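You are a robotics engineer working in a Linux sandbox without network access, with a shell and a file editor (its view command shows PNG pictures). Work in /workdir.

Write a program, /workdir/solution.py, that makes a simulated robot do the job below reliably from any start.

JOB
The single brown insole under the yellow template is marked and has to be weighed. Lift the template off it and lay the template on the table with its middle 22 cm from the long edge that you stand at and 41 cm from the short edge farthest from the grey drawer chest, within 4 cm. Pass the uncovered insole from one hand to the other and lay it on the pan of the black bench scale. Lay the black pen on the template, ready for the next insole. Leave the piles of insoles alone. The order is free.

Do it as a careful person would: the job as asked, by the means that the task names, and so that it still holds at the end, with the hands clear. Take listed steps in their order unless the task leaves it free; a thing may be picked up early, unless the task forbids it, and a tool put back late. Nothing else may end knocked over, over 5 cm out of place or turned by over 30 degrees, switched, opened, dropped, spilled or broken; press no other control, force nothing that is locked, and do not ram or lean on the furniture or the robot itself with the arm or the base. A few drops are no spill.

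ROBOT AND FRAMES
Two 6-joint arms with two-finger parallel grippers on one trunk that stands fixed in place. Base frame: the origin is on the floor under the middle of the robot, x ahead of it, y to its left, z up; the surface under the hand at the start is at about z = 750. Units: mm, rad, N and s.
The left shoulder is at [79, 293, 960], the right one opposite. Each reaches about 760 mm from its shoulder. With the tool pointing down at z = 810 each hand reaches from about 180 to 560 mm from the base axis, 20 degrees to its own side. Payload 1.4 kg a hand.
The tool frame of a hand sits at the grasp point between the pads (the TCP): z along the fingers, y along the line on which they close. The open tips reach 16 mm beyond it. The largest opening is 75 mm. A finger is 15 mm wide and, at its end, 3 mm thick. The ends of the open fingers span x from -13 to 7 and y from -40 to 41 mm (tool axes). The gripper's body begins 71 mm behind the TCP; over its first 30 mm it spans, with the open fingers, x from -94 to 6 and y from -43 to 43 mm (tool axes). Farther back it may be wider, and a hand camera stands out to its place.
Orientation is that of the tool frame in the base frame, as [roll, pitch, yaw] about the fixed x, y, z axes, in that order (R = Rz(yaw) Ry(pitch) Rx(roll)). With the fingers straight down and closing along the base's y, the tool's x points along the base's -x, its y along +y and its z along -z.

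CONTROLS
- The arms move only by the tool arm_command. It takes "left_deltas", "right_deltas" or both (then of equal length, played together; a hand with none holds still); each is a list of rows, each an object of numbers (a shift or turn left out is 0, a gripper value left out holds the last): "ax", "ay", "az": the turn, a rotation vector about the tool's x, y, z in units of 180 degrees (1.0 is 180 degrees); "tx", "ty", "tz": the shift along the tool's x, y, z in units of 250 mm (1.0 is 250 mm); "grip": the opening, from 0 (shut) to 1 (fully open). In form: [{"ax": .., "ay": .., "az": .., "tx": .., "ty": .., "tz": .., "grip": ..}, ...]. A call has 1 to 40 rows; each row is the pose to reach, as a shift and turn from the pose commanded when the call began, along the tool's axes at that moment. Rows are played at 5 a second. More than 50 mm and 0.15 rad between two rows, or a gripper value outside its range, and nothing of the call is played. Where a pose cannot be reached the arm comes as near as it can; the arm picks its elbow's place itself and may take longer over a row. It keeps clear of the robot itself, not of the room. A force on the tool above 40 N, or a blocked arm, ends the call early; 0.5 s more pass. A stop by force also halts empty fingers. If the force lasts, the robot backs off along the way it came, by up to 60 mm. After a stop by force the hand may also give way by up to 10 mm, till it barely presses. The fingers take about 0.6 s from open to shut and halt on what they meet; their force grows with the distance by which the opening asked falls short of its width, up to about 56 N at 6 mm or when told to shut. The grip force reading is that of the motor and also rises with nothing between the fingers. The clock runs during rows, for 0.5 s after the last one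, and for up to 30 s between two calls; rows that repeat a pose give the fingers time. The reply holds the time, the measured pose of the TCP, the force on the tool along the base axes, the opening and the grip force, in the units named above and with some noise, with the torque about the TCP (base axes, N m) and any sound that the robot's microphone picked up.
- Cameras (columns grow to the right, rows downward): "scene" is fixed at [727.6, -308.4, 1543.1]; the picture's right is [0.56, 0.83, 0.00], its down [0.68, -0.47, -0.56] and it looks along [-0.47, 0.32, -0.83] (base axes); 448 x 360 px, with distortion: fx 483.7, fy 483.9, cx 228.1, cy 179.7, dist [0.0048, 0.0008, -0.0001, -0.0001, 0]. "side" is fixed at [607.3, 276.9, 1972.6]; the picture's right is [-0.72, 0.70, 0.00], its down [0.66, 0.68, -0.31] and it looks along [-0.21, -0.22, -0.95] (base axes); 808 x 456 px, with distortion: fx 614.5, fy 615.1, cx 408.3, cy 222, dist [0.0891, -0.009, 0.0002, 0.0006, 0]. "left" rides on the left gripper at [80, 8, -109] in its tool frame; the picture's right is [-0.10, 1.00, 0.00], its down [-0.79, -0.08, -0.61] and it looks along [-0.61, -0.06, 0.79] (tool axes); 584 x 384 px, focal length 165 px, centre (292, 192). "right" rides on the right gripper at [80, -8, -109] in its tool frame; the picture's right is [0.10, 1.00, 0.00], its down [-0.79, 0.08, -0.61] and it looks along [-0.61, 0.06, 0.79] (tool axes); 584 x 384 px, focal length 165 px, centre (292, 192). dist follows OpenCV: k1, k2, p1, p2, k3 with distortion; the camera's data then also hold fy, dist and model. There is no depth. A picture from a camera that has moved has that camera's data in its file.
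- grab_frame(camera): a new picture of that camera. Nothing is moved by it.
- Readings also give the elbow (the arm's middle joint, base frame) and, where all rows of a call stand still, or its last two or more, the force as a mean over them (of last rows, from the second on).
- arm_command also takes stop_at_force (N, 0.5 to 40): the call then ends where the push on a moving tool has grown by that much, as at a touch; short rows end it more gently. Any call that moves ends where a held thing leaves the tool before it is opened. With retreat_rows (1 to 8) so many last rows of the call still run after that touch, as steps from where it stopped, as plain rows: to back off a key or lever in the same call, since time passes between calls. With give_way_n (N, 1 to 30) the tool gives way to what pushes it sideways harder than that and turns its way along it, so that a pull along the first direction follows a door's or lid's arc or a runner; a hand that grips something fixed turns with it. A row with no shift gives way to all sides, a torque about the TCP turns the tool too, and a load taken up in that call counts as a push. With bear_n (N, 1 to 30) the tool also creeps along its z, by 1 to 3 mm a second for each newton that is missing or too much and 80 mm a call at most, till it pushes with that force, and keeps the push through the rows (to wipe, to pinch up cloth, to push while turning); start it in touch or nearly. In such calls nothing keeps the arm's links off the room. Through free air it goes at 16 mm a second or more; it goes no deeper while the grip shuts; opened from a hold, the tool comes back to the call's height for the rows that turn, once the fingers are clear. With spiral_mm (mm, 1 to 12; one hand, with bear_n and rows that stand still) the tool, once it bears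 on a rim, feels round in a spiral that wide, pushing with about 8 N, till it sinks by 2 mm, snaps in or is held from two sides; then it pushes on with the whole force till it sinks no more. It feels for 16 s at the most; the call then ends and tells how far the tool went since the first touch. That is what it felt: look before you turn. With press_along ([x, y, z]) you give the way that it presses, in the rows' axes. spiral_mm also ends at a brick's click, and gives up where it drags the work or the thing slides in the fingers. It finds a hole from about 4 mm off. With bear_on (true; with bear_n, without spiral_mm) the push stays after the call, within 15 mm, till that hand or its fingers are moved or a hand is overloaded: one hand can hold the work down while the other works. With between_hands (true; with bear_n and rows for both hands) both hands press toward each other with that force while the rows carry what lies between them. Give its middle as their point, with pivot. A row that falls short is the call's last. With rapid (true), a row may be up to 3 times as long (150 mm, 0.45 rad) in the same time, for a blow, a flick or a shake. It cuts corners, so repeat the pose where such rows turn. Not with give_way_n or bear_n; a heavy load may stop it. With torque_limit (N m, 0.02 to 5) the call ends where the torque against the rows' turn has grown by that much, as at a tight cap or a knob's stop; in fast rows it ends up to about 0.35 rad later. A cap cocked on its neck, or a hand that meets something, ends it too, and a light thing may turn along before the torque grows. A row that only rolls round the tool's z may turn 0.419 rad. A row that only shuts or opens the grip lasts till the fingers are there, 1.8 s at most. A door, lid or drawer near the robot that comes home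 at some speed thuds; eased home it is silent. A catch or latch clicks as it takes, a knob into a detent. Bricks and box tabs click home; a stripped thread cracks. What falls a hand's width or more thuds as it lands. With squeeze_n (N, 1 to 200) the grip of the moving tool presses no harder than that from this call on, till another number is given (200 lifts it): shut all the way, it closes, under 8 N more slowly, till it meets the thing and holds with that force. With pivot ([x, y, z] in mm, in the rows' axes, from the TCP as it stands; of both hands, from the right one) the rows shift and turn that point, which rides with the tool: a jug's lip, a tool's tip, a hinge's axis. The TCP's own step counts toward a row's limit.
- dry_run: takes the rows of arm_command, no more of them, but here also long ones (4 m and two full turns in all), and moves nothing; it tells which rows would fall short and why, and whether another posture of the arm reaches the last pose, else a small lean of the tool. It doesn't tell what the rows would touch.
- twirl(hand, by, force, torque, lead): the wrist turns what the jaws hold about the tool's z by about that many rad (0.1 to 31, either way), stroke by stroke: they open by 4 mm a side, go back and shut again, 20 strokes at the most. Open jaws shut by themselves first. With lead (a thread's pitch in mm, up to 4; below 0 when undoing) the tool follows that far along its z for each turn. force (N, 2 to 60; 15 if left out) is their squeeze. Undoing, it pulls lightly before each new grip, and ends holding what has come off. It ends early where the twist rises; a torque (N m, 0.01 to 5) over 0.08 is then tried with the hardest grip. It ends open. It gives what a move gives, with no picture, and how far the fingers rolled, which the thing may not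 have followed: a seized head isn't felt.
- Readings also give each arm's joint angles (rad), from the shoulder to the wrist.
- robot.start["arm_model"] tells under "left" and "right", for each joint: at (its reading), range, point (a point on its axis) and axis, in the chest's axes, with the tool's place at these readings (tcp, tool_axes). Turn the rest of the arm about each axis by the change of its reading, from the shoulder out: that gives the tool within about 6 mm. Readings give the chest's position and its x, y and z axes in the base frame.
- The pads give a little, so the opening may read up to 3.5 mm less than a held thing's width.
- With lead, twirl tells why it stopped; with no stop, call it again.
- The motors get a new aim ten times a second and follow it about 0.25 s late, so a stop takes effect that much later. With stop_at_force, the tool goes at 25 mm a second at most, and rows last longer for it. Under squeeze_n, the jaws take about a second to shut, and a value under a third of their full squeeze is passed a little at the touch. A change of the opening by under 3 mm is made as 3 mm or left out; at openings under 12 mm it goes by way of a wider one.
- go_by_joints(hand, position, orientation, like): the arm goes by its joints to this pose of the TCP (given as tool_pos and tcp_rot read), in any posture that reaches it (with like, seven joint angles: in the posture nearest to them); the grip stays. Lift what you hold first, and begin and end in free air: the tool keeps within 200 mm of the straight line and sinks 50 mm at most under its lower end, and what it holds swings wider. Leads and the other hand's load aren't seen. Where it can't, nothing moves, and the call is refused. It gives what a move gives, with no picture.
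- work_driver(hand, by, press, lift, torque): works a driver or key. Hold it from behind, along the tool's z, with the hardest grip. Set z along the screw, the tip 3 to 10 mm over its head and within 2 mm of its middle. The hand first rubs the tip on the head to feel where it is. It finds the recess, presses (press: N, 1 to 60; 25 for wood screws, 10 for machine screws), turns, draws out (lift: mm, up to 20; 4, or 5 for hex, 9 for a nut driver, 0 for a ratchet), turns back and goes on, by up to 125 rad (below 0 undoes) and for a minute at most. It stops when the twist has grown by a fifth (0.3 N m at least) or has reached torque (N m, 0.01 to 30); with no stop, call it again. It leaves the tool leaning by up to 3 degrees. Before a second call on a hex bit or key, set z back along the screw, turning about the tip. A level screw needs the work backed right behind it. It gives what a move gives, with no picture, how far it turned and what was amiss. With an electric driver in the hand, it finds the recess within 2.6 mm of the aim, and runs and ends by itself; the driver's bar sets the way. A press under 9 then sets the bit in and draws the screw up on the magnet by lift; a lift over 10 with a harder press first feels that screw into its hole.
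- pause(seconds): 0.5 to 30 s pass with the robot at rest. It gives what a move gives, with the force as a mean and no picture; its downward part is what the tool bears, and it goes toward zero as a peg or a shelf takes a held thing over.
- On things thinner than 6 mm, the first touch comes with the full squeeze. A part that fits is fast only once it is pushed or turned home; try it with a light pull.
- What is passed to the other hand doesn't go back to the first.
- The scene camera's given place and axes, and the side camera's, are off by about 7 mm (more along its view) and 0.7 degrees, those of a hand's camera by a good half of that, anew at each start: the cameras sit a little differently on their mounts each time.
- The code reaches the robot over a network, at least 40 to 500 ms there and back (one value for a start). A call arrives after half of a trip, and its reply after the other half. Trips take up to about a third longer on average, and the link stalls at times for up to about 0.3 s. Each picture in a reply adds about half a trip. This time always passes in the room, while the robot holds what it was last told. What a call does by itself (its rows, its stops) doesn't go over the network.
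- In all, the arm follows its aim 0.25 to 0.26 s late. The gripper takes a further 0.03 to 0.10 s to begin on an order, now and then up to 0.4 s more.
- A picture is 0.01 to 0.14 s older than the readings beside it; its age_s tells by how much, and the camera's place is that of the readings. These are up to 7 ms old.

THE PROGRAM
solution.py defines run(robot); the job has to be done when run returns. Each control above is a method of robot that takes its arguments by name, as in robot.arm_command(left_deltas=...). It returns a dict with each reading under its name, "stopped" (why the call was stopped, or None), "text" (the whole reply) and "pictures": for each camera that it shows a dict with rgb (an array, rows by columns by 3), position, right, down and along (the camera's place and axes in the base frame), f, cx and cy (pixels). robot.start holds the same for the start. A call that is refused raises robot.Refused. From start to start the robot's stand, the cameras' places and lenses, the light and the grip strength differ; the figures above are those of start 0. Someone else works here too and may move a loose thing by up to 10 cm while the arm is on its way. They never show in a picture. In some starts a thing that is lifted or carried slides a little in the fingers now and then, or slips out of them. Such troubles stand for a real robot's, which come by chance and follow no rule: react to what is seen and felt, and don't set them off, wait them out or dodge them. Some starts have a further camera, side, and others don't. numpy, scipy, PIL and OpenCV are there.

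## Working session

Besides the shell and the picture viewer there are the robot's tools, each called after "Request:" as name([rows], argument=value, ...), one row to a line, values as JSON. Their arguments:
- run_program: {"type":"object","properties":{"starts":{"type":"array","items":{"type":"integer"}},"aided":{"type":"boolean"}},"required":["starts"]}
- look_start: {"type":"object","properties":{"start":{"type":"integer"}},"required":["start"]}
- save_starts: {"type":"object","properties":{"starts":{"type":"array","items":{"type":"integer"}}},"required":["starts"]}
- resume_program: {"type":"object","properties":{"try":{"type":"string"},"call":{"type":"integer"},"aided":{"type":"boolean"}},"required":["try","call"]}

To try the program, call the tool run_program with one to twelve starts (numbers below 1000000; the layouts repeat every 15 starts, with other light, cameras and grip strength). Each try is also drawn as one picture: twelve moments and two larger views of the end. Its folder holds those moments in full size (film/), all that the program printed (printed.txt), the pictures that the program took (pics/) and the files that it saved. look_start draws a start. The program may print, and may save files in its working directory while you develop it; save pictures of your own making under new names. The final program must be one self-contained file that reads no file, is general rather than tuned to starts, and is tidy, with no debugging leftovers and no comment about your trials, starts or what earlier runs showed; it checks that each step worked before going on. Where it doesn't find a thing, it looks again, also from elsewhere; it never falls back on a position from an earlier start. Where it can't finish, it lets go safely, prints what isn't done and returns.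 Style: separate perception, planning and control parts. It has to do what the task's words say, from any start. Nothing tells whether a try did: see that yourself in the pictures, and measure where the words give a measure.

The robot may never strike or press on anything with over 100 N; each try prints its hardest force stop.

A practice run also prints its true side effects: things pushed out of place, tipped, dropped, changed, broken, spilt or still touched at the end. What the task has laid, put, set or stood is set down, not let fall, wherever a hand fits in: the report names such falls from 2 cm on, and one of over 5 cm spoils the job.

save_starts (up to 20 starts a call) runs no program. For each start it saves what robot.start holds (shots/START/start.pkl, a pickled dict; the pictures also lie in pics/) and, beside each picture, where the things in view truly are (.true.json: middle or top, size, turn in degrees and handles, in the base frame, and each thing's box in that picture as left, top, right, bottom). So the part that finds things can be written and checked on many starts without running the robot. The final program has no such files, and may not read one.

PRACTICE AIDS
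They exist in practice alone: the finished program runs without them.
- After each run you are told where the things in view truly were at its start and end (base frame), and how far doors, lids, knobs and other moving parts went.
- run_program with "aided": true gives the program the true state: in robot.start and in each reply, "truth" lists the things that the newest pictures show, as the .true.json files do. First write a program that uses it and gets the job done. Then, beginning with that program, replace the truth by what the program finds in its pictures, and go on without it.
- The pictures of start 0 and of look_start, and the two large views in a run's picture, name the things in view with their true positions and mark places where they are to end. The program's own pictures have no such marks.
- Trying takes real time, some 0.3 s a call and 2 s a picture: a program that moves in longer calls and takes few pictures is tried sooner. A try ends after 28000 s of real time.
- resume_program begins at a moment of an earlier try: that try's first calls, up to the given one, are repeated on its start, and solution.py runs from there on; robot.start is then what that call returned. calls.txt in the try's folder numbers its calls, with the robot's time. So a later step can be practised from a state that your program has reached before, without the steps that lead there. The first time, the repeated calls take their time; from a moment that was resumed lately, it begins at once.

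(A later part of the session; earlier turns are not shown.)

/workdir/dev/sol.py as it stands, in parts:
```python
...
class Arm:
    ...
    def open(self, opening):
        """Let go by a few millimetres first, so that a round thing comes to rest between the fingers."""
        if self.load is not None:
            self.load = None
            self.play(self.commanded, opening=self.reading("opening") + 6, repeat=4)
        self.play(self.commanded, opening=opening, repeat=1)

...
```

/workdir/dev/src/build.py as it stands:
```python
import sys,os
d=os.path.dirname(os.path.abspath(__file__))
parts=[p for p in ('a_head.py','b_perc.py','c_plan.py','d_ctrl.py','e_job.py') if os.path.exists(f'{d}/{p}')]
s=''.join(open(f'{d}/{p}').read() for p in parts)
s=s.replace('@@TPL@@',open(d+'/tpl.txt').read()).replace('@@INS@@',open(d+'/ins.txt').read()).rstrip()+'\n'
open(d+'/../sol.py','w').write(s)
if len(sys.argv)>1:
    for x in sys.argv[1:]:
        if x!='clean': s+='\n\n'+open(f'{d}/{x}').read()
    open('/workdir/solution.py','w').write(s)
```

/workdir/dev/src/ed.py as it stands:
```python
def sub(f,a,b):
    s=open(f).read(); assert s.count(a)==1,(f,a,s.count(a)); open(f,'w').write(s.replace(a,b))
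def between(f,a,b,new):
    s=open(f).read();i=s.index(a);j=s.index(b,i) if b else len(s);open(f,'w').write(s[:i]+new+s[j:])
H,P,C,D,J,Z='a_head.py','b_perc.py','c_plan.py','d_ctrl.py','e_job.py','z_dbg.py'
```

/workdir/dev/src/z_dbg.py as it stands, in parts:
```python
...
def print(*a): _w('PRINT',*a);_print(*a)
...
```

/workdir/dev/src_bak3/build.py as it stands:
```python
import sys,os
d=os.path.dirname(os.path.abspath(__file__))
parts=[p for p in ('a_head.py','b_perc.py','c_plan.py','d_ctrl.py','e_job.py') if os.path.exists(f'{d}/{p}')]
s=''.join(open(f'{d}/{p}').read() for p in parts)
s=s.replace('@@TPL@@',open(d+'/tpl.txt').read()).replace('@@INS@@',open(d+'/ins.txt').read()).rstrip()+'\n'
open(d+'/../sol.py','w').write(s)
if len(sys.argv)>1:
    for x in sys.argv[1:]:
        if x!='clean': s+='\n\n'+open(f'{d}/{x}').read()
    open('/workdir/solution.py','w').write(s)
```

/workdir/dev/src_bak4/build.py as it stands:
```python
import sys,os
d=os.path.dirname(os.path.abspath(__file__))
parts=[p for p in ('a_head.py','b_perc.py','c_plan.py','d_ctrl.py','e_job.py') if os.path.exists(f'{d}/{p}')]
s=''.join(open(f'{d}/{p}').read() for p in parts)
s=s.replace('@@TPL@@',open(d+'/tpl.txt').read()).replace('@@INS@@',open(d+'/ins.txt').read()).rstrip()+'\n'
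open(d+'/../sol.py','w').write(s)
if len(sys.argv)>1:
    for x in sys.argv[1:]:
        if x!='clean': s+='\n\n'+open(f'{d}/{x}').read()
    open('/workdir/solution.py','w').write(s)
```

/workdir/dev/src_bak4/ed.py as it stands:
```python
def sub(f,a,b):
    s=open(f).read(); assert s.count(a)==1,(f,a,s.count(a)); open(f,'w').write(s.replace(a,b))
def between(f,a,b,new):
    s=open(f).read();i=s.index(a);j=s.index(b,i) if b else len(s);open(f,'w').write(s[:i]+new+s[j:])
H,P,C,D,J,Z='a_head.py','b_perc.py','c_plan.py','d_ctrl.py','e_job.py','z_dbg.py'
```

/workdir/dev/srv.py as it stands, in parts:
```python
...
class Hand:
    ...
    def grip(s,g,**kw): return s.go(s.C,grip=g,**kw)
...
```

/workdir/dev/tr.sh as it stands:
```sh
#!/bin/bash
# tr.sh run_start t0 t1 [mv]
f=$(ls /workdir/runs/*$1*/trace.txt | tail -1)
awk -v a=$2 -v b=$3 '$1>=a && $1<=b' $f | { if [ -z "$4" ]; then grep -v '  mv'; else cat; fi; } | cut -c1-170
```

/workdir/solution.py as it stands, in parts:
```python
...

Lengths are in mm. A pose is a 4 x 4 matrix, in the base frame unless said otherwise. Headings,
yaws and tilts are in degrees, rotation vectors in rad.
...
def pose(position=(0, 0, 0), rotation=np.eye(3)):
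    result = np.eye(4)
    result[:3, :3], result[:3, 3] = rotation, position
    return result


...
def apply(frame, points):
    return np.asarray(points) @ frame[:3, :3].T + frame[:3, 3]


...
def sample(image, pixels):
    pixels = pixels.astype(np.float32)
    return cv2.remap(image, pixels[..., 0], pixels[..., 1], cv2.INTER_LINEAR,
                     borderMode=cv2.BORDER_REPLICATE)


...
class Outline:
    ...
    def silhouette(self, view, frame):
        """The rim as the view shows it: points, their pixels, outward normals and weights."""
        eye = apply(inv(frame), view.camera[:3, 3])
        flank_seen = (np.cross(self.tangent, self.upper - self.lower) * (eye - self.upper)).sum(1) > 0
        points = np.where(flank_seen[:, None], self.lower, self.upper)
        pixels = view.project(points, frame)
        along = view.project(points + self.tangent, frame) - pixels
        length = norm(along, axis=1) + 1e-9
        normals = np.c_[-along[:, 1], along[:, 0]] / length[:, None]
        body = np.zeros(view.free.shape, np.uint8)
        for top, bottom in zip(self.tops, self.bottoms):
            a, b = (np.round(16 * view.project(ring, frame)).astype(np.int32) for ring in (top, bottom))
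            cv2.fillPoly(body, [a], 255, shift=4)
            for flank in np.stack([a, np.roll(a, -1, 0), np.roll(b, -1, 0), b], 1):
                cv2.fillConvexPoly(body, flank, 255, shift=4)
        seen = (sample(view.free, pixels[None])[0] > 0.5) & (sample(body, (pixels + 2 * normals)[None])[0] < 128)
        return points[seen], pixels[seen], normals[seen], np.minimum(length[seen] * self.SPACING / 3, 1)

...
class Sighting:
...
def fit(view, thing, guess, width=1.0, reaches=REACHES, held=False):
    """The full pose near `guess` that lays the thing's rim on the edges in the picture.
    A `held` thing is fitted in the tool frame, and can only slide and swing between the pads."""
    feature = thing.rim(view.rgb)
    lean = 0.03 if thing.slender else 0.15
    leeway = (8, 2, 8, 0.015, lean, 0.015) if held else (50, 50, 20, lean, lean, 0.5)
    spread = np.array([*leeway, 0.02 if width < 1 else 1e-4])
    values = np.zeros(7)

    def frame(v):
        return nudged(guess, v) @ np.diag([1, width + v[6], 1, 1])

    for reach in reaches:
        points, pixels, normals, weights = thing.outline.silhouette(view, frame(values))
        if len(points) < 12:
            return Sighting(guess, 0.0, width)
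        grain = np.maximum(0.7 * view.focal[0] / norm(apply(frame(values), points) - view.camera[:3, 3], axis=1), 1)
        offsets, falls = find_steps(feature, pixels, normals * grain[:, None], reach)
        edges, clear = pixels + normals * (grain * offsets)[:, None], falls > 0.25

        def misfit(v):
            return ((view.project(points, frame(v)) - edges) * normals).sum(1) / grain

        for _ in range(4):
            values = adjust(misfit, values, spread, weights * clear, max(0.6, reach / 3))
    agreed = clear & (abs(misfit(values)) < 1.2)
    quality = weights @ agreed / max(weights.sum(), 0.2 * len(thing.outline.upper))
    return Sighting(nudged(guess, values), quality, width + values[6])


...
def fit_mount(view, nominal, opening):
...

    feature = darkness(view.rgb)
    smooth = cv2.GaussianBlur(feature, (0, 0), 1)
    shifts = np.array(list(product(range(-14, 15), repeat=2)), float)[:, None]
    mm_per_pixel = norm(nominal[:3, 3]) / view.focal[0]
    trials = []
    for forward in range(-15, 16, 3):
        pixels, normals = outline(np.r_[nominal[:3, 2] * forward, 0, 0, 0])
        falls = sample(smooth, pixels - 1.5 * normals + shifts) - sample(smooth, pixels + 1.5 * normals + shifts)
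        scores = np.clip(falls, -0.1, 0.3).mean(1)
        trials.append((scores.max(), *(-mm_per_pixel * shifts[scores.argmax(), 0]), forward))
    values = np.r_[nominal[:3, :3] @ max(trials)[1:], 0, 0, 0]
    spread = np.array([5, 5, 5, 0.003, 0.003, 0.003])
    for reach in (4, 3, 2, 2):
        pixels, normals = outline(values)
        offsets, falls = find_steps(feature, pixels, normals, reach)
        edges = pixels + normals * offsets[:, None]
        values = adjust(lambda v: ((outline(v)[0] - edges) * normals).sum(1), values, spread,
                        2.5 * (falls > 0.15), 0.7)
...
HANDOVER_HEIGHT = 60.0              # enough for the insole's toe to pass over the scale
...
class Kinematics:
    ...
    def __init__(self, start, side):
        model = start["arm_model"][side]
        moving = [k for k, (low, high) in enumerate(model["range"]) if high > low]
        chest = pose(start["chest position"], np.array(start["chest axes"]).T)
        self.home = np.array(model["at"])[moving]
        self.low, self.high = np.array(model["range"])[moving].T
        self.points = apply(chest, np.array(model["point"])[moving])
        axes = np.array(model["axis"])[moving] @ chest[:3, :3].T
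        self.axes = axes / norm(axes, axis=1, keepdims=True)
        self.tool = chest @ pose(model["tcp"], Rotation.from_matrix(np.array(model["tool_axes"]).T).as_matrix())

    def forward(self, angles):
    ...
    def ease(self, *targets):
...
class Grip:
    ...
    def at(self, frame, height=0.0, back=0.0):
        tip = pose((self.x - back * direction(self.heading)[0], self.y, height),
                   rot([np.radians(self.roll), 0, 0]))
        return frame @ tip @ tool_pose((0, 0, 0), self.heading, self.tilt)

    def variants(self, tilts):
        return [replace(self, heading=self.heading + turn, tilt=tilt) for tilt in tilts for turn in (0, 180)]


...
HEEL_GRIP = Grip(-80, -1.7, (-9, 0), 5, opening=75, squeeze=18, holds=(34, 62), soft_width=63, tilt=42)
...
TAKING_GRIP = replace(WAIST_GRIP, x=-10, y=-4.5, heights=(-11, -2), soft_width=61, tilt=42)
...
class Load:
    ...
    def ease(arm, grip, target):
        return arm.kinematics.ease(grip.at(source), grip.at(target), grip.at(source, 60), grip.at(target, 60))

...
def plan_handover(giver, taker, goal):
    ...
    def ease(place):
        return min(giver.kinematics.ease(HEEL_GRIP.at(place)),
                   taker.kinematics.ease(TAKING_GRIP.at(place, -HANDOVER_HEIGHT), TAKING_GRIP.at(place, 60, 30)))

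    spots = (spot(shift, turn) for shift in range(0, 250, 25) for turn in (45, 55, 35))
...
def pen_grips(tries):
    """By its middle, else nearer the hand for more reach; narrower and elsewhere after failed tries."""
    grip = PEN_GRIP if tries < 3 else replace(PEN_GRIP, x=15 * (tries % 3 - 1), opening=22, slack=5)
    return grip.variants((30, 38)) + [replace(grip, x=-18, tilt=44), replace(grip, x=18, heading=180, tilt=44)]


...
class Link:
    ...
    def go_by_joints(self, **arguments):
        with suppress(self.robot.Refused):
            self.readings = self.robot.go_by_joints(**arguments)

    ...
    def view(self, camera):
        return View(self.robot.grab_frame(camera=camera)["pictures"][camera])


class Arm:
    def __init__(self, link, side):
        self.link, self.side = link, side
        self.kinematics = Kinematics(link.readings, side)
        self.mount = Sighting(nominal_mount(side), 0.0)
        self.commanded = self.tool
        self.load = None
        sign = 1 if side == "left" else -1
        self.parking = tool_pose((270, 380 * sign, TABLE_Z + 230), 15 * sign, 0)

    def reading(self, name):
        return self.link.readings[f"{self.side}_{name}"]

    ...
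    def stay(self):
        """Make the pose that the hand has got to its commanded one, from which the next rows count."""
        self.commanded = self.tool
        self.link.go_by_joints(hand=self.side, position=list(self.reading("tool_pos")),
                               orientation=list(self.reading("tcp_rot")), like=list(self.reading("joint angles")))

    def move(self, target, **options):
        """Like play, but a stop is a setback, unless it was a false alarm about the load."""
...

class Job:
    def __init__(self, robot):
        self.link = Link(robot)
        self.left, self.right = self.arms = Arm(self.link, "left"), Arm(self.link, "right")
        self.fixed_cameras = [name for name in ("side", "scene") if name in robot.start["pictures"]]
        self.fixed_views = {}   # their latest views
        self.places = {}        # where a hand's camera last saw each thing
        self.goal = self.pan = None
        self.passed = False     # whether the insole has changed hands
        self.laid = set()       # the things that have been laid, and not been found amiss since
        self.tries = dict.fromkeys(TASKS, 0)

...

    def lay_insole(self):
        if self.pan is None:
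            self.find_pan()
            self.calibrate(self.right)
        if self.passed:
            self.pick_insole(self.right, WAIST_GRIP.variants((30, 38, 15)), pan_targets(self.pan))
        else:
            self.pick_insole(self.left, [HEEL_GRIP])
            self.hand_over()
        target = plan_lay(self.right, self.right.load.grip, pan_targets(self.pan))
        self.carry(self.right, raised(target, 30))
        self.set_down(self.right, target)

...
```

```bash
cd /workdir/dev && ./tr.sh 043_start141 28 68 1 | cut -c1-150; echo ------; ./tr.sh 043_start137 36 46 1 | cut -c1-150
```

```text
  28.5     mv l [487.7 112.4 763.3] err [ 2.5 -3.   9.1] F [-1.  -0.1  2.7] o 44.1 0.1   
  29.3     mv l [488.1 112.5 762.8] err [ 3.3 -3.  11.1] F [-1.   0.9  4.1] o 44.1 0.1   
  29.3 touch True [488.1 112.5 762.8]
  29.3   fit 11 template 0.98 w1.00 [502.7  95.  760.1] [  2.3  -2.1 -45.7]
  29.3   fit 11 template 0.98 w1.00 [502.7  95.  760.1] [  2.3  -2.1 -45.7]
  29.3  follow template [-22.4   0.9   3.4]
  29.3 == seize
  31.2     mv l [489.2 112.  762.2] err [ 4.3 -3.5 10.5] F [-4.5  0.4  3.5] o 34.0 30.7   
  32.8     mv l [483.8 113.8 791.1] err [-5.1  1.7 -9. ] F [ 0.9  0.5 -3. ] o 34.0 30.3   
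  33.7     mv l [489.9 112.4 800.7] err [-4.4  2.1 -8.5] F [ 6.3 -1.9 -3.7] o 34.0 30.6   
  33.7   fit 12 template 0.86 w1.00 [-11.   -2.2  31.7] [ 179.8  -35.1 -180. ]
  33.7   fit 12 template 0.86 w1.00 [-11.   -2.2  31.7] [ 179.8  -35.1 -180. ]
  33.7  load template [-22.9   2.2   3.1] [ 0.2 -0.1  0. ] 34.0 30.6
  33.7 == carry
  35.8     STAY left [] [0.56, 0.58, 0.0, 1.86, 0.03, 1.47, -0.22]
  36.6     mv l [471.7  30.9 803.3] err [17.5 67.4 10.2] F [ 0.3 -0.1  0.7] o 0.0 0.0 stopped in row 4 (left hand): the held thing left the tool; the 
  38.1 PRINT Setback in laying the template at its place on the table: the template slipped out of the left hand.
  38.1 == recover
  39.3     mv l [471.9  31.1 803.3] err [0.  0.1 0.1] F [ 0.4 -0.4  0.1] o 43.7 0.1   
  40.5     mv l [469.5  32.1 851.6] err [-2.2  0.9 -8.4] F [-1.4  1.2 -4.4] o 43.7 0.0   
  40.5 == pick
  41.7     mv l [464.4 132.2 877.1] err [-1.4 -1.   2.1] F [-8.1  2.5 -1.6] o 74.8 0.1   
  41.7   mount 0.99 [1.7 1.1 3.7]
  41.7   search 13 template 0.77 [488.2  61.9] -42; 0.43 [566.2 -14.1] 135; 0.41 [486.2   9.9] 6;
  41.7   fit 13 template 0.93 w1.00 [486.   64.7 759.9] [  2.3  -1.5 -43. ]
  41.7 plan left -23 0.0 35 [463.8 -52.2 758. ] [  0.    0.  -45.9]
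  41.7 == lift
  43.2     mv l [471.1  81.2 807.7] err [ 2.6 -0.1  2.9] F [ 5.3 -2.1 -0.2] o 46.6 0.1   
  44.5     mv l [468.2  82.1 804.4] err [2.4 0.7 2.4] F [ 1.4 -0.8  0.4] o 43.7 0.0   
  44.5   fit 14 template 0.93 w1.00 [485.8  63.1 762. ] [  3.5  -1.1 -43.2]
  44.5   fit 14 template 0.93 w1.00 [485.8  63.1 762. ] [  3.5  -1.1 -43.2]
  44.5  follow template [-24.8   3.5  42.6]
  45.4     mv l [469.8  78.9 784.8] err [ 2.8 -0.   6.1] F [0.2 1.  3. ] o 43.7 0.1   
  46.2     mv l [467.8  80.3 778.5] err [1.4 0.6 3.6] F [-1.8  1.4  2. ] o 43.7 0.0   
  47.0     mv l [468.1  79.9 779.1] err [0.1 0.8 1.5] F [0.  1.5 1. ] o 43.7 0.1   
  47.0   fit 15 template 0.95 w1.00 [485.5  63.2 762.3] [  3.4  -0.9 -43.3]
  47.0   fit 15 template 0.95 w1.00 [485.5  63.2 762.3] [  3.4  -0.9 -43.3]
  47.0  follow template [-23.7   0.6  17.3]
  47.9     mv l [469.1  80.  775.7] err [-0.4  0.8  3.7] F [-1.4 -0.2  1.8] o 43.7 0.1   
  48.7     mv l [469.   79.7 773. ] err [-0.9  0.4  3.2] F [-0.8  0.7  1.7] o 43.7 0.1   
  48.7   fit 16 template 0.93 w1.00 [485.2  63.4 762.1] [  3.1  -0.9 -43.3]
  48.7   fit 16 template 0.93 w1.00 [485.2  63.4 762.1] [  3.1  -0.9 -43.3]
  48.7  follow template [-22.6   0.5  11.3]
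  49.6     mv l [469.2  80.3 772.8] err [-1.1  0.3  2.7] F [-3.3  1.3  1.7] o 43.7 0.0   
  49.6   fit 17 template 0.93 w1.00 [485.7  64.2 762. ] [  3.2  -0.9 -43.1]
  49.6   fit 17 template 0.93 w1.00 [485.7  64.2 762. ] [  3.2  -0.9 -43.1]
  49.6  follow template [-22.7   0.3  11.1]
  50.6     mv l [469.5  80.5 772.6] err [-1.3 -0.2  2.2] F [-3.7  1.1  1.6] o 43.7 0.1   
  50.6   fit 18 template 0.94 w1.00 [486.1  65.  762. ] [  3.2  -0.9 -43. ]
  50.6   fit 18 template 0.93 w1.00 [486.1  65.  762. ] [  3.2  -0.9 -43. ]
  50.6  follow template [-22.4  -0.1  11. ]
  51.5     mv l [469.2  80.9 770.8] err [-1.6  0.2  2.9] F [-3.7  1.   1.5] o 43.7 0.0   
  52.3     mv l [468.8  80.9 767.5] err [-2.1  0.4  2.1] F [-3.1  0.3  3. ] o 43.7 0.1   
  53.1     mv l [468.9  80.6 765.6] err [-2.4  0.3  2.7] F [-3.6  0.8  3.3] o 43.7 0.1   
  53.9     mv l [469.2  80.5 762.9] err [-2.4  0.2  2.5] F [-3.8  1.5  1.8] o 43.7 0.1   
  54.6     mv l [470.2  80.1 761.1] err [-1.7 -0.2  3.2] F [-2.5  0.1  1.7] o 43.7 0.0   
  55.4     mv l [470.5  79.7 760.6] err [-1.1 -0.7  5.2] F [-2.9  1.2  2.9] o 43.7 0.0   
  56.2     mv l [472.   79.3 760.8] err [ 0.8 -1.5  7.8] F [ 0.5 -0.3  3.4] o 43.7 0.0   
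  57.0     mv l [473.4  78.8 760.4] err [ 3.1 -2.6  9.9] F [0.2 0.4 4. ] o 43.7 0.0   
  57.0 touch True [473.4  78.8 760.4]
  57.0   fit 19 template 0.94 w1.00 [486.5  65.2 761.7] [  3.1  -1.  -43. ]
  57.0   fit 19 template 0.94 w1.00 [486.5  65.2 761.7] [  3.1  -1.  -43. ]
  57.0  follow template [-18.4  -0.   -1.1]
  57.0 == seize
  58.7     mv l [474.2  78.6 760.2] err [ 3.8 -2.8  9.7] F [-1.1 -0.7  3. ] o 34.4 30.3   
  60.1     mv l [468.2  81.  787.9] err [ -5.6   2.2 -10.2] F [ 1.6 -1.  -2.4] o 34.4 30.4   
  60.8     mv l [472.   79.3 796.6] err [ -7.7   2.9 -11.8] F [ 0.   0.3 -3.5] o 34.4 30.2   
  60.8   fit 20 template 0.92 w1.00 [-15.8  -2.4  29.5] [ 179.3  -34.7 -179. ]
  60.8   fit 20 template 0.92 w1.00 [-15.8  -2.4  29.5] [ 179.3  -34.7 -179. ]
  60.8  load template [-25.7   2.   -1.3] [0.1 0.3 0.9] 34.4 30.2
  60.8 == carry
  62.6     mv l [455.7 -33.6 796.1] err [0.  1.9 2.1] F [-6.7  6.4  0.5] o 35.5 0.0   
  64.2 PRINT Setback in laying the template at its place on the table: the template slipped out of the left hand.
  64.2 == recover
  65.3     mv l [456.9 -35.5 798. ] err [1.1 0.1 4. ] F [-0.6  1.1  0.1] o 44.3 0.0   
  66.7     mv l [454.7 -32.1 849.7] err [ -2.    3.1 -10.2] F [-0.1  0.6 -2.8] o 44.3 0.0   
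  66.7 == pick
------
  37.2     mv l [597.6  76.  760.2] err [ 6.1 -1.9 10.8] F [-0.4  0.5  2.2] o 34.1 32.1   
  38.8     mv l [592.9  79.1 783.4] err [ -4.2   2.9 -14.6] F [ 1.7 -1.3 -4. ] o 34.1 31.4   
  39.9     mv l [599.2  75.9 800.4] err [ -2.7   2.8 -12.4] F [ 6.7 -2.4 -1.6] o 34.1 31.4   
  39.9   fit 11 template 0.95 w1.00 [-7.9 -2.  32.2] [179.9 -41.6 179.4]
  39.9   fit 11 template 0.95 w1.00 [-7.9 -2.  32.2] [179.9 -41.6 179.4]
  39.9  load template [-21.2   2.1   2.9] [ 0.5  0.4 -0.5] 34.1 31.4
  39.9 == carry
  42.6     STAY left [] [0.55, 0.95, 0.0, 1.22, 0.2, 1.43, -0.19]
  43.5     mv l [576.  -35.  807.5] err [ 8.5 39.8 12.5] F [ 0.8 -0.1 -0.1] o 0.0 16.8 stopped in row 6 (left hand): the held thing left the tool; the
  45.1 PRINT Setback in laying the template at its place on the table: the template slipped out of the left hand.
  45.1 == recover
```

```bash
cd /workdir/dev && cat > /tmp/lint.py <<'EOF'
import ast,sys,collections,re
src=open(sys.argv[1]).read();t=ast.parse(src)
loads=collections.Counter()
for n in ast.walk(t):
    if isinstance(n,ast.Name) and isinstance(n.ctx,ast.Load): loads[n.id]+=1
    if isinstance(n,ast.Attribute) and isinstance(n.ctx,ast.Load): loads['.'+n.attr]+=1
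for n in t.body:
    names=[]
    if isinstance(n,(ast.FunctionDef,ast.ClassDef)): names=[n.name]
    elif isinstance(n,ast.Assign): names=[x.id for tt in n.targets for x in ast.walk(tt) if isinstance(x,ast.Name)]
    elif isinstance(n,(ast.Import,ast.ImportFrom)): names=[(a.asname or a.name) for a in n.names]
    for x in names:
        if not loads[x]: print('unused top',x)
    if isinstance(n,ast.ClassDef):
        for m in n.body:
            if isinstance(m,ast.FunctionDef) and not m.name.startswith('__') and not loads['.'+m.name]: print('unused method',n.name,m.name)
            if isinstance(m,ast.AnnAssign) and not loads['.'+m.target.id]: print('unused field',n.name,m.target.id)
for n in ast.walk(t):
    if isinstance(n,ast.Attribute) and isinstance(n.ctx,ast.Store) and not loads['.'+n.attr]: print('unused attr',n.attr)
    if isinstance(n,ast.FunctionDef):
        L={x.id for x in ast.walk(n) if isinstance(x,ast.Name) and isinstance(x.ctx,ast.Load)}
        S={x.id for x in ast.walk(n) if isinstance(x,ast.Name) and isinstance(x.ctx,ast.Store)}|{a.arg for a in n.args.args}
        for x in S-L-{'_','self'}: print('unused local',n.name,x)
        if not ast.get_docstring(n) and n.end_lineno-n.lineno>8: print('no doc',n.name,n.end_lineno-n.lineno)
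for i,l in enumerate(src.split('\n'),1):
    if len(l)>110: print('long',i,len(l),l.strip()[:60])
    if l!=l.rstrip(): print('trailing',i)
print(len(src.split('\n')),'lines')
EOF
python3 /tmp/lint.py sol.py; sed -n '/^# The template and the insole have/,/^UNCOVERED/p' sol.py
```

```text
unused top run
no doc __init__ 14
no doc __init__ 9
no doc __init__ 9
no doc lay_insole 11
long 245 113 seen = (sample(view.free, pixels[None])[0] > 0.5) & (sample(
long 425 116 grain = np.maximum(0.7 * view.focal[0] / norm(apply(frame(va
long 655 113 falls = sample(smooth, pixels - 1.5 * normals + shifts) - sa
long 699 112 self.tool = chest @ pose(model["tcp"], Rotation.from_matrix(
long 865 113 taker.kinematics.ease(TAKING_GRIP.at(place, -HANDOVER_HEIGHT
long 912 111 return grip.variants((30, 38)) + [replace(grip, x=-18, tilt=
long 1002 114 orientation=list(self.reading("tcp_rot")), like=list(self.re
1511 lines
# The template and the insole have their x from heel to toe, the pen from tip to button.
TEMPLATE = Thing("template", Outline([
    (-115.5, 1, 0.8, -0.2), (-114.7, -3.6, 0.8, -0.2), (-113.1, -8.4, 1, -0.1),
    (-108.7, -14.4, 1.3, 0.2), (-100.3, -19, 1.9, 0.8), (-90, -19.6, 2.6, 1.5),
    (-80, -19.7, 3.3, 2.2), (-80, -32.9, 3.3, 2.2), (-80, -34.4, 2.4, -3.2, -2.3),
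    (-52.4, -31.3, 4.2, -1.4, -2.3), (-52.4, -29.8, 5.1, 4), (-52.4, -18.4, 5.1, 4),
    (-39.9, -17.1, 4.8, 3.8), (-25, -15.9, 3.5, 2.5), (-10.1, -16.8, 2.7, 1.7),
    (-0.1, -18.8, 1.9, 0.8), (10.2, -21.6, 1.1, 0.1), (15.8, -25.2, 0.8, -0.2),
    (15.8, -34.8, 0.8, -0.2), (15.8, -36.3, 0, -5.7, -2.3), (30, -43.1, -0.7, -6.3, -2.3),
    (45, -47.9, -0.8, -6.5, -2.3), (58.4, -49.1, -0.8, -6.4, -2.3), (58.4, -47.6, 0.1, -0.9),
    (58.4, -39.5, 0.1, -0.9), (70.1, -40.1, 0.1, -1), (85.1, -36.9, 0, -1),
    (100.5, -29.6, 0.1, -0.9), (111.2, -18.9, 0.2, -0.8), (114.3, -10.1, 0.3, -0.8),
    (115.5, -2, 0.3, -0.7), (113.7, 9.3, 0.3, -0.8), (107.3, 20.2, 0.2, -0.8),
    (99.8, 26.7, 0.1, -0.9), (92.1, 32.2, 0, -1), (92.1, 39.4, 0, -1),
    (92.1, 40.9, -0.9, -6.5, 2.3), (80, 45.4, -0.8, -6.5, 2.3), (65, 48.1, -0.8, -6.4, 2.3),
    (47.1, 48.8, -0.8, -6.4, 2.3), (47.1, 47.3, 0.1, -1), (47.1, 39.9, 0.1, -1),
    (34.7, 36.6, 0, -1), (19.8, 31, 0.7, -0.4), (4.8, 25, 1.4, 0.4), (-10.1, 20.9, 2.7, 1.7),
    (-25, 19.6, 3.5, 2.5), (-43.1, 20.4, 4.9, 3.9), (-43.1, 34.4, 4.9, 3.9),
    (-43.1, 35.9, 4, -1.6, 2.3), (-64.7, 36.2, 3.5, -2.1, 2.3), (-64.7, 34.7, 4.4, 3.4),
    (-64.7, 21.4, 4.4, 3.4), (-85, 21.9, 2.9, 1.9), (-100.2, 20.7, 1.9, 0.9),
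    (-108.3, 16.4, 1.3, 0.3), (-113, 10.8, 1, -0.1), (-114.7, 5.6, 0.8, -0.2),
]), rest=8.0, patch=lambda rgb: np.minimum(1.5 * yellowness(rgb), 1), rim=yellowness)

INSOLE = Thing("insole", Outline([
    (-127, -1, 0.9, -1.1), (-125.7, -8.9, 1, -1.1), (-122.1, -16.7, 1.2, -0.9),
    (-114.1, -25.3, 1.6, -0.4), (-100.9, -31, 2.3, 0.2), (-85.7, -33.5, 3.4, 1.4),
    (-65.5, -33.1, 4.7, 2.7), (-45.4, -32.9, 5.1, 3.1), (-25.2, -33.2, 3.9, 1.8),
    (-5, -35.3, 2.4, 0.4), (15, -39.9, 1, -1), (35.2, -44.6, 0.2, -1.8), (60.5, -45.7, -0.1, -2.1),
    (80.4, -42.3, -0.1, -2.1), (100.8, -34, 0, -2), (117.1, -21, 0.1, -1.9),
    (125.4, -6.6, 0.2, -1.9), (127, 5, 0.2, -1.8), (125.3, 12.9, 0.2, -1.8),
    (121.6, 21.1, 0.2, -1.9), (111.5, 31.8, 0.1, -2), (96.1, 40.5, 0, -2.1),
    (75.8, 45.6, -0.1, -2.1), (60.4, 45.7, -0.1, -2.1), (43, 44.3, 0, -2.1), (25, 37.5, 0.6, -1.4),
    (5.1, 28.7, 1.6, -0.4), (-15.1, 24.9, 3.2, 1.1), (-30.3, 25.1, 4.2, 2.2),
    (-49.5, 27.3, 5.1, 3), (-70.6, 29.9, 4.6, 2.5), (-90.7, 30.2, 3, 1), (-105.7, 27.5, 2, 0),
    (-117.9, 20, 1.4, -0.6), (-125, 9, 1, -1),
]), rest=6.0, patch=brown_patch, rim=brownness, least_fit=0.65)

UNCOVERED = replace(INSOLE, rim=warmth)     # the insole's rim while the template lies on it
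```

```bash
cd /workdir/dev/src && cat > /tmp/e.py <<'EOF'
from ed import *
sub(H,'''Lengths are in mm. A pose''','''Perception fits the things' outlines to pictures, planning chooses grips and poses that the arms reach,
control moves one arm, and the job strings these together, checks each step and repeats what failed.

Lengths are in mm. A pose''')
sub(P,'''        seen = (sample(view.free, pixels[None])[0] > 0.5) & (sample(body, (pixels + 2 * normals)[None])[0] < 128)
''','''        outermost = sample(body, (pixels + 2 * normals)[None])[0] < 128
        seen = outermost & (sample(view.free, pixels[None])[0] > 0.5)
''')
sub(P,'''        grain = np.maximum(0.7 * view.focal[0] / norm(apply(frame(values), points) - view.camera[:3, 3], axis=1), 1)
''','''        ranges = norm(apply(frame(values), points) - view.camera[:3, 3], axis=1)
        grain = np.maximum(0.7 * view.focal[0] / ranges, 1)
''')
sub(P,'''        falls = sample(smooth, pixels - 1.5 * normals + shifts) - sample(smooth, pixels + 1.5 * normals + shifts)
        scores = np.clip(falls, -0.1, 0.3).mean(1)
''','''        inside, outside = (sample(smooth, pixels + off * normals + shifts) for off in (-1.5, 1.5))
        scores = np.clip(inside - outside, -0.1, 0.3).mean(1)
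''')
sub(C,'''        self.tool = chest @ pose(model["tcp"], Rotation.from_matrix(np.array(model["tool_axes"]).T).as_matrix())
''','''        tool_axes = Rotation.from_matrix(np.array(model["tool_axes"]).T).as_matrix()
        self.tool = chest @ pose(model["tcp"], tool_axes)
''')
sub(C,'''        return min(giver.kinematics.ease(HEEL_GRIP.at(place)),
                   taker.kinematics.ease(TAKING_GRIP.at(place, -HANDOVER_HEIGHT), TAKING_GRIP.at(place, 60, 30)))
''','''        taking = TAKING_GRIP.at(place, -HANDOVER_HEIGHT), TAKING_GRIP.at(place, 60, 30)
        return min(giver.kinematics.ease(HEEL_GRIP.at(place)), taker.kinematics.ease(*taking))
''')
sub(C,'''    return grip.variants((30, 38)) + [replace(grip, x=-18, tilt=44), replace(grip, x=18, heading=180, tilt=44)]
''','''    reaching = [replace(grip, x=-18, tilt=44), replace(grip, x=18, heading=180, tilt=44)]
    return grip.variants((30, 38)) + reaching
''')
sub(D,'''        self.link.go_by_joints(hand=self.side, position=list(self.reading("tool_pos")),
                               orientation=list(self.reading("tcp_rot")), like=list(self.reading("joint angles")))
''','''        self.link.go_by_joints(hand=self.side, position=list(self.reading("tool_pos")),
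                               orientation=list(self.reading("tcp_rot")),
                               like=list(self.reading("joint angles")))
''')
sub(D,'''class Arm:
''','''class Arm:
    """One arm with its gripper and camera."""

''')
sub(J,'''class Job:
''','''class Job:
    """The three steps, and what is known about the table so far."""

''')
sub(J,'''    def lay_insole(self):
''','''    def lay_insole(self):
        """Once it has changed hands, the insole stays with the right hand."""
''')
EOF
PYTHONPATH=. python3 /tmp/e.py && python3 build.py clean && python3 /tmp/lint.py /workdir/solution.py; grep -n "open(\|pickle\|truth\|import " /workdir/solution.py; grep -n "#" /workdir/solution.py | grep -v "=====" | cut -c1-150 | head -80
```

```text
unused top run
no doc __init__ 14
no doc __init__ 10
no doc __init__ 9
1524 lines
9:from contextlib import suppress
10:from copy import copy
11:from dataclasses import dataclass, replace
12:from itertools import product
13:from typing import Callable
15:import cv2
16:import numpy as np
17:from numpy.linalg import inv, norm
18:from scipy.spatial.transform import Rotation
1082:    def open(self, opening):
1372:        arm.open(load.grip.opening + 4)
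1399:        giver.open(FULL_OPENING)
1415:                    arm.open(max(arm.reading("opening") + 20, 44))
21:FROM_LONG_EDGE = 220.0      # where the template's middle belongs
24:PAN_OFFSET = 18.0           # from the scale's middle to the pan's, away from the display
25:TIP = np.array([6.0, 0.0, 16.0])    # the fingers' lowest corner when they lean, in the tool frame
37:# Geometry
101:# Perception: pictures and colours
208:# Perception: the things' shapes
284:    rest: float                 # height of its origin over what it lies on
285:    patch: Callable             # 1 on the thing and 0 round it, in a view from above
286:    rim: Callable               # falls off at its rim, in any picture
289:    slender: bool = False       # too thin for a picture to tell how it leans
290:    least_match: float = 0.4    # of a search, to be worth a closer look
291:    least_fit: float = 0.7      # of a fit, to be believed
294:# The template and the insole have their x from heel to toe, the pen from tip to button.
331:UNCOVERED = replace(INSOLE, rim=warmth)     # the insole's rim while the template lies on it
332:HELD_INSOLE = replace(INSOLE, least_match=0.3, least_fit=0.55)     # squashed, and partly hidden
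334:TEMPLATE_ON_INSOLE = pose([0, 0, 9], rot([np.radians(2.5), 0, 0]))      # over the table
337:PEN = Thing("pen", Outline(     # its black parts: cone and grip, core, button
344:DISPLAY = [(x, y, 0) for x in range(-90, -64, 4) for y in range(-26, 27, 4)]    # on the scale
348:# Perception: finding and fitting
351:REACHES = (14, 10, 6, 4, 3, 2, 2)       # pixels within which a fit seeks edges, round by round
354:GOOD_FIT = 0.6                          # of a thing whose place is roughly known
361:    quality: float              # 0 to 1
362:    width: float = 1.0          # under 1 where a grip squashes the thing
448:    too_high = 45 if thing.slender else 24      # the top of a pile is higher than that
543:# Perception: the table's edges
548:    normal: np.ndarray          # points onto the table
549:    point: np.ndarray           # middle of the stretch that was seen
605:# Perception: the hand cameras
608:# A finger's outline as its camera sees it, in the tool frame, with y from the finger's pad.
675:# Planning
678:CARRY = 38.0                        # how high things are carried over the table
679:HANDOVER_HEIGHT = 60.0              # enough for the insole's toe to pass over the scale
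680:MOST_TILT = 49.0                    # beyond this a hand's camera comes too near the table
681:EASY = 0.2                          # rad from the joints' limits that count as easy reach
693:    ELBOW, STRAIGHTEST = 2, 0.3     # the robot stretches an arm no further than this
746:    heights: tuple              # from the lowest to the highest that still holds
747:    slack: float                # how far off to the side the open fingers still clear it
750:    holds: tuple                # openings that mean it is held
751:    soft_width: float = 0.0     # of a thing that squashes: its width here
752:    heading: float = 0.0        # 0: the hand comes from the thing's -x end, 180: from the other
754:    roll: float = 0.0           # about the thing's x
772:# To swing the insole's heel toward +y, the shut fingertips come down on that side, pass behind the
773:# heel and push it back aslant.
783:    in_hand: np.ndarray         # its pose in the tool frame
784:    lean: np.ndarray            # how it seemed to lean while it was level: the arm's own error
785:    haven: np.ndarray           # where to put it down if the step fails
923:# Control
926:TRAVEL_Z = TABLE_Z + 110.0          # fingertip height at which an empty hand crosses the table
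1048:                self.move(self.parking)     # the short way round may lead past the wrist's limit
1102:# The job
1105:WORK_AREA = np.array([450.0, 0.0]), 400.0       # middle and radius of what the hands can get at
1122:        self.fixed_views = {}   # their latest views
1123:        self.places = {}        # where a hand's camera last saw each thing
1125:        self.passed = False     # whether the insole has changed hands
1126:        self.laid = set()       # the things that have been laid, and not been found amiss since
1129:    # ---- looking
1197:        lenience = 0.05 * np.clip(self.tries[thing] - 2, 0, 3)      # it may lie awkwardly after a fall
1255:    # ---- handling
1383:            self.carry(giver, spot @ pose(short_of_scale))      # to right a drooping toe in time
1422:    # ---- the steps and their checks
1429:        target[2, 3] = arm.load.haven[2, 3]     # the height as this arm reckons it
```

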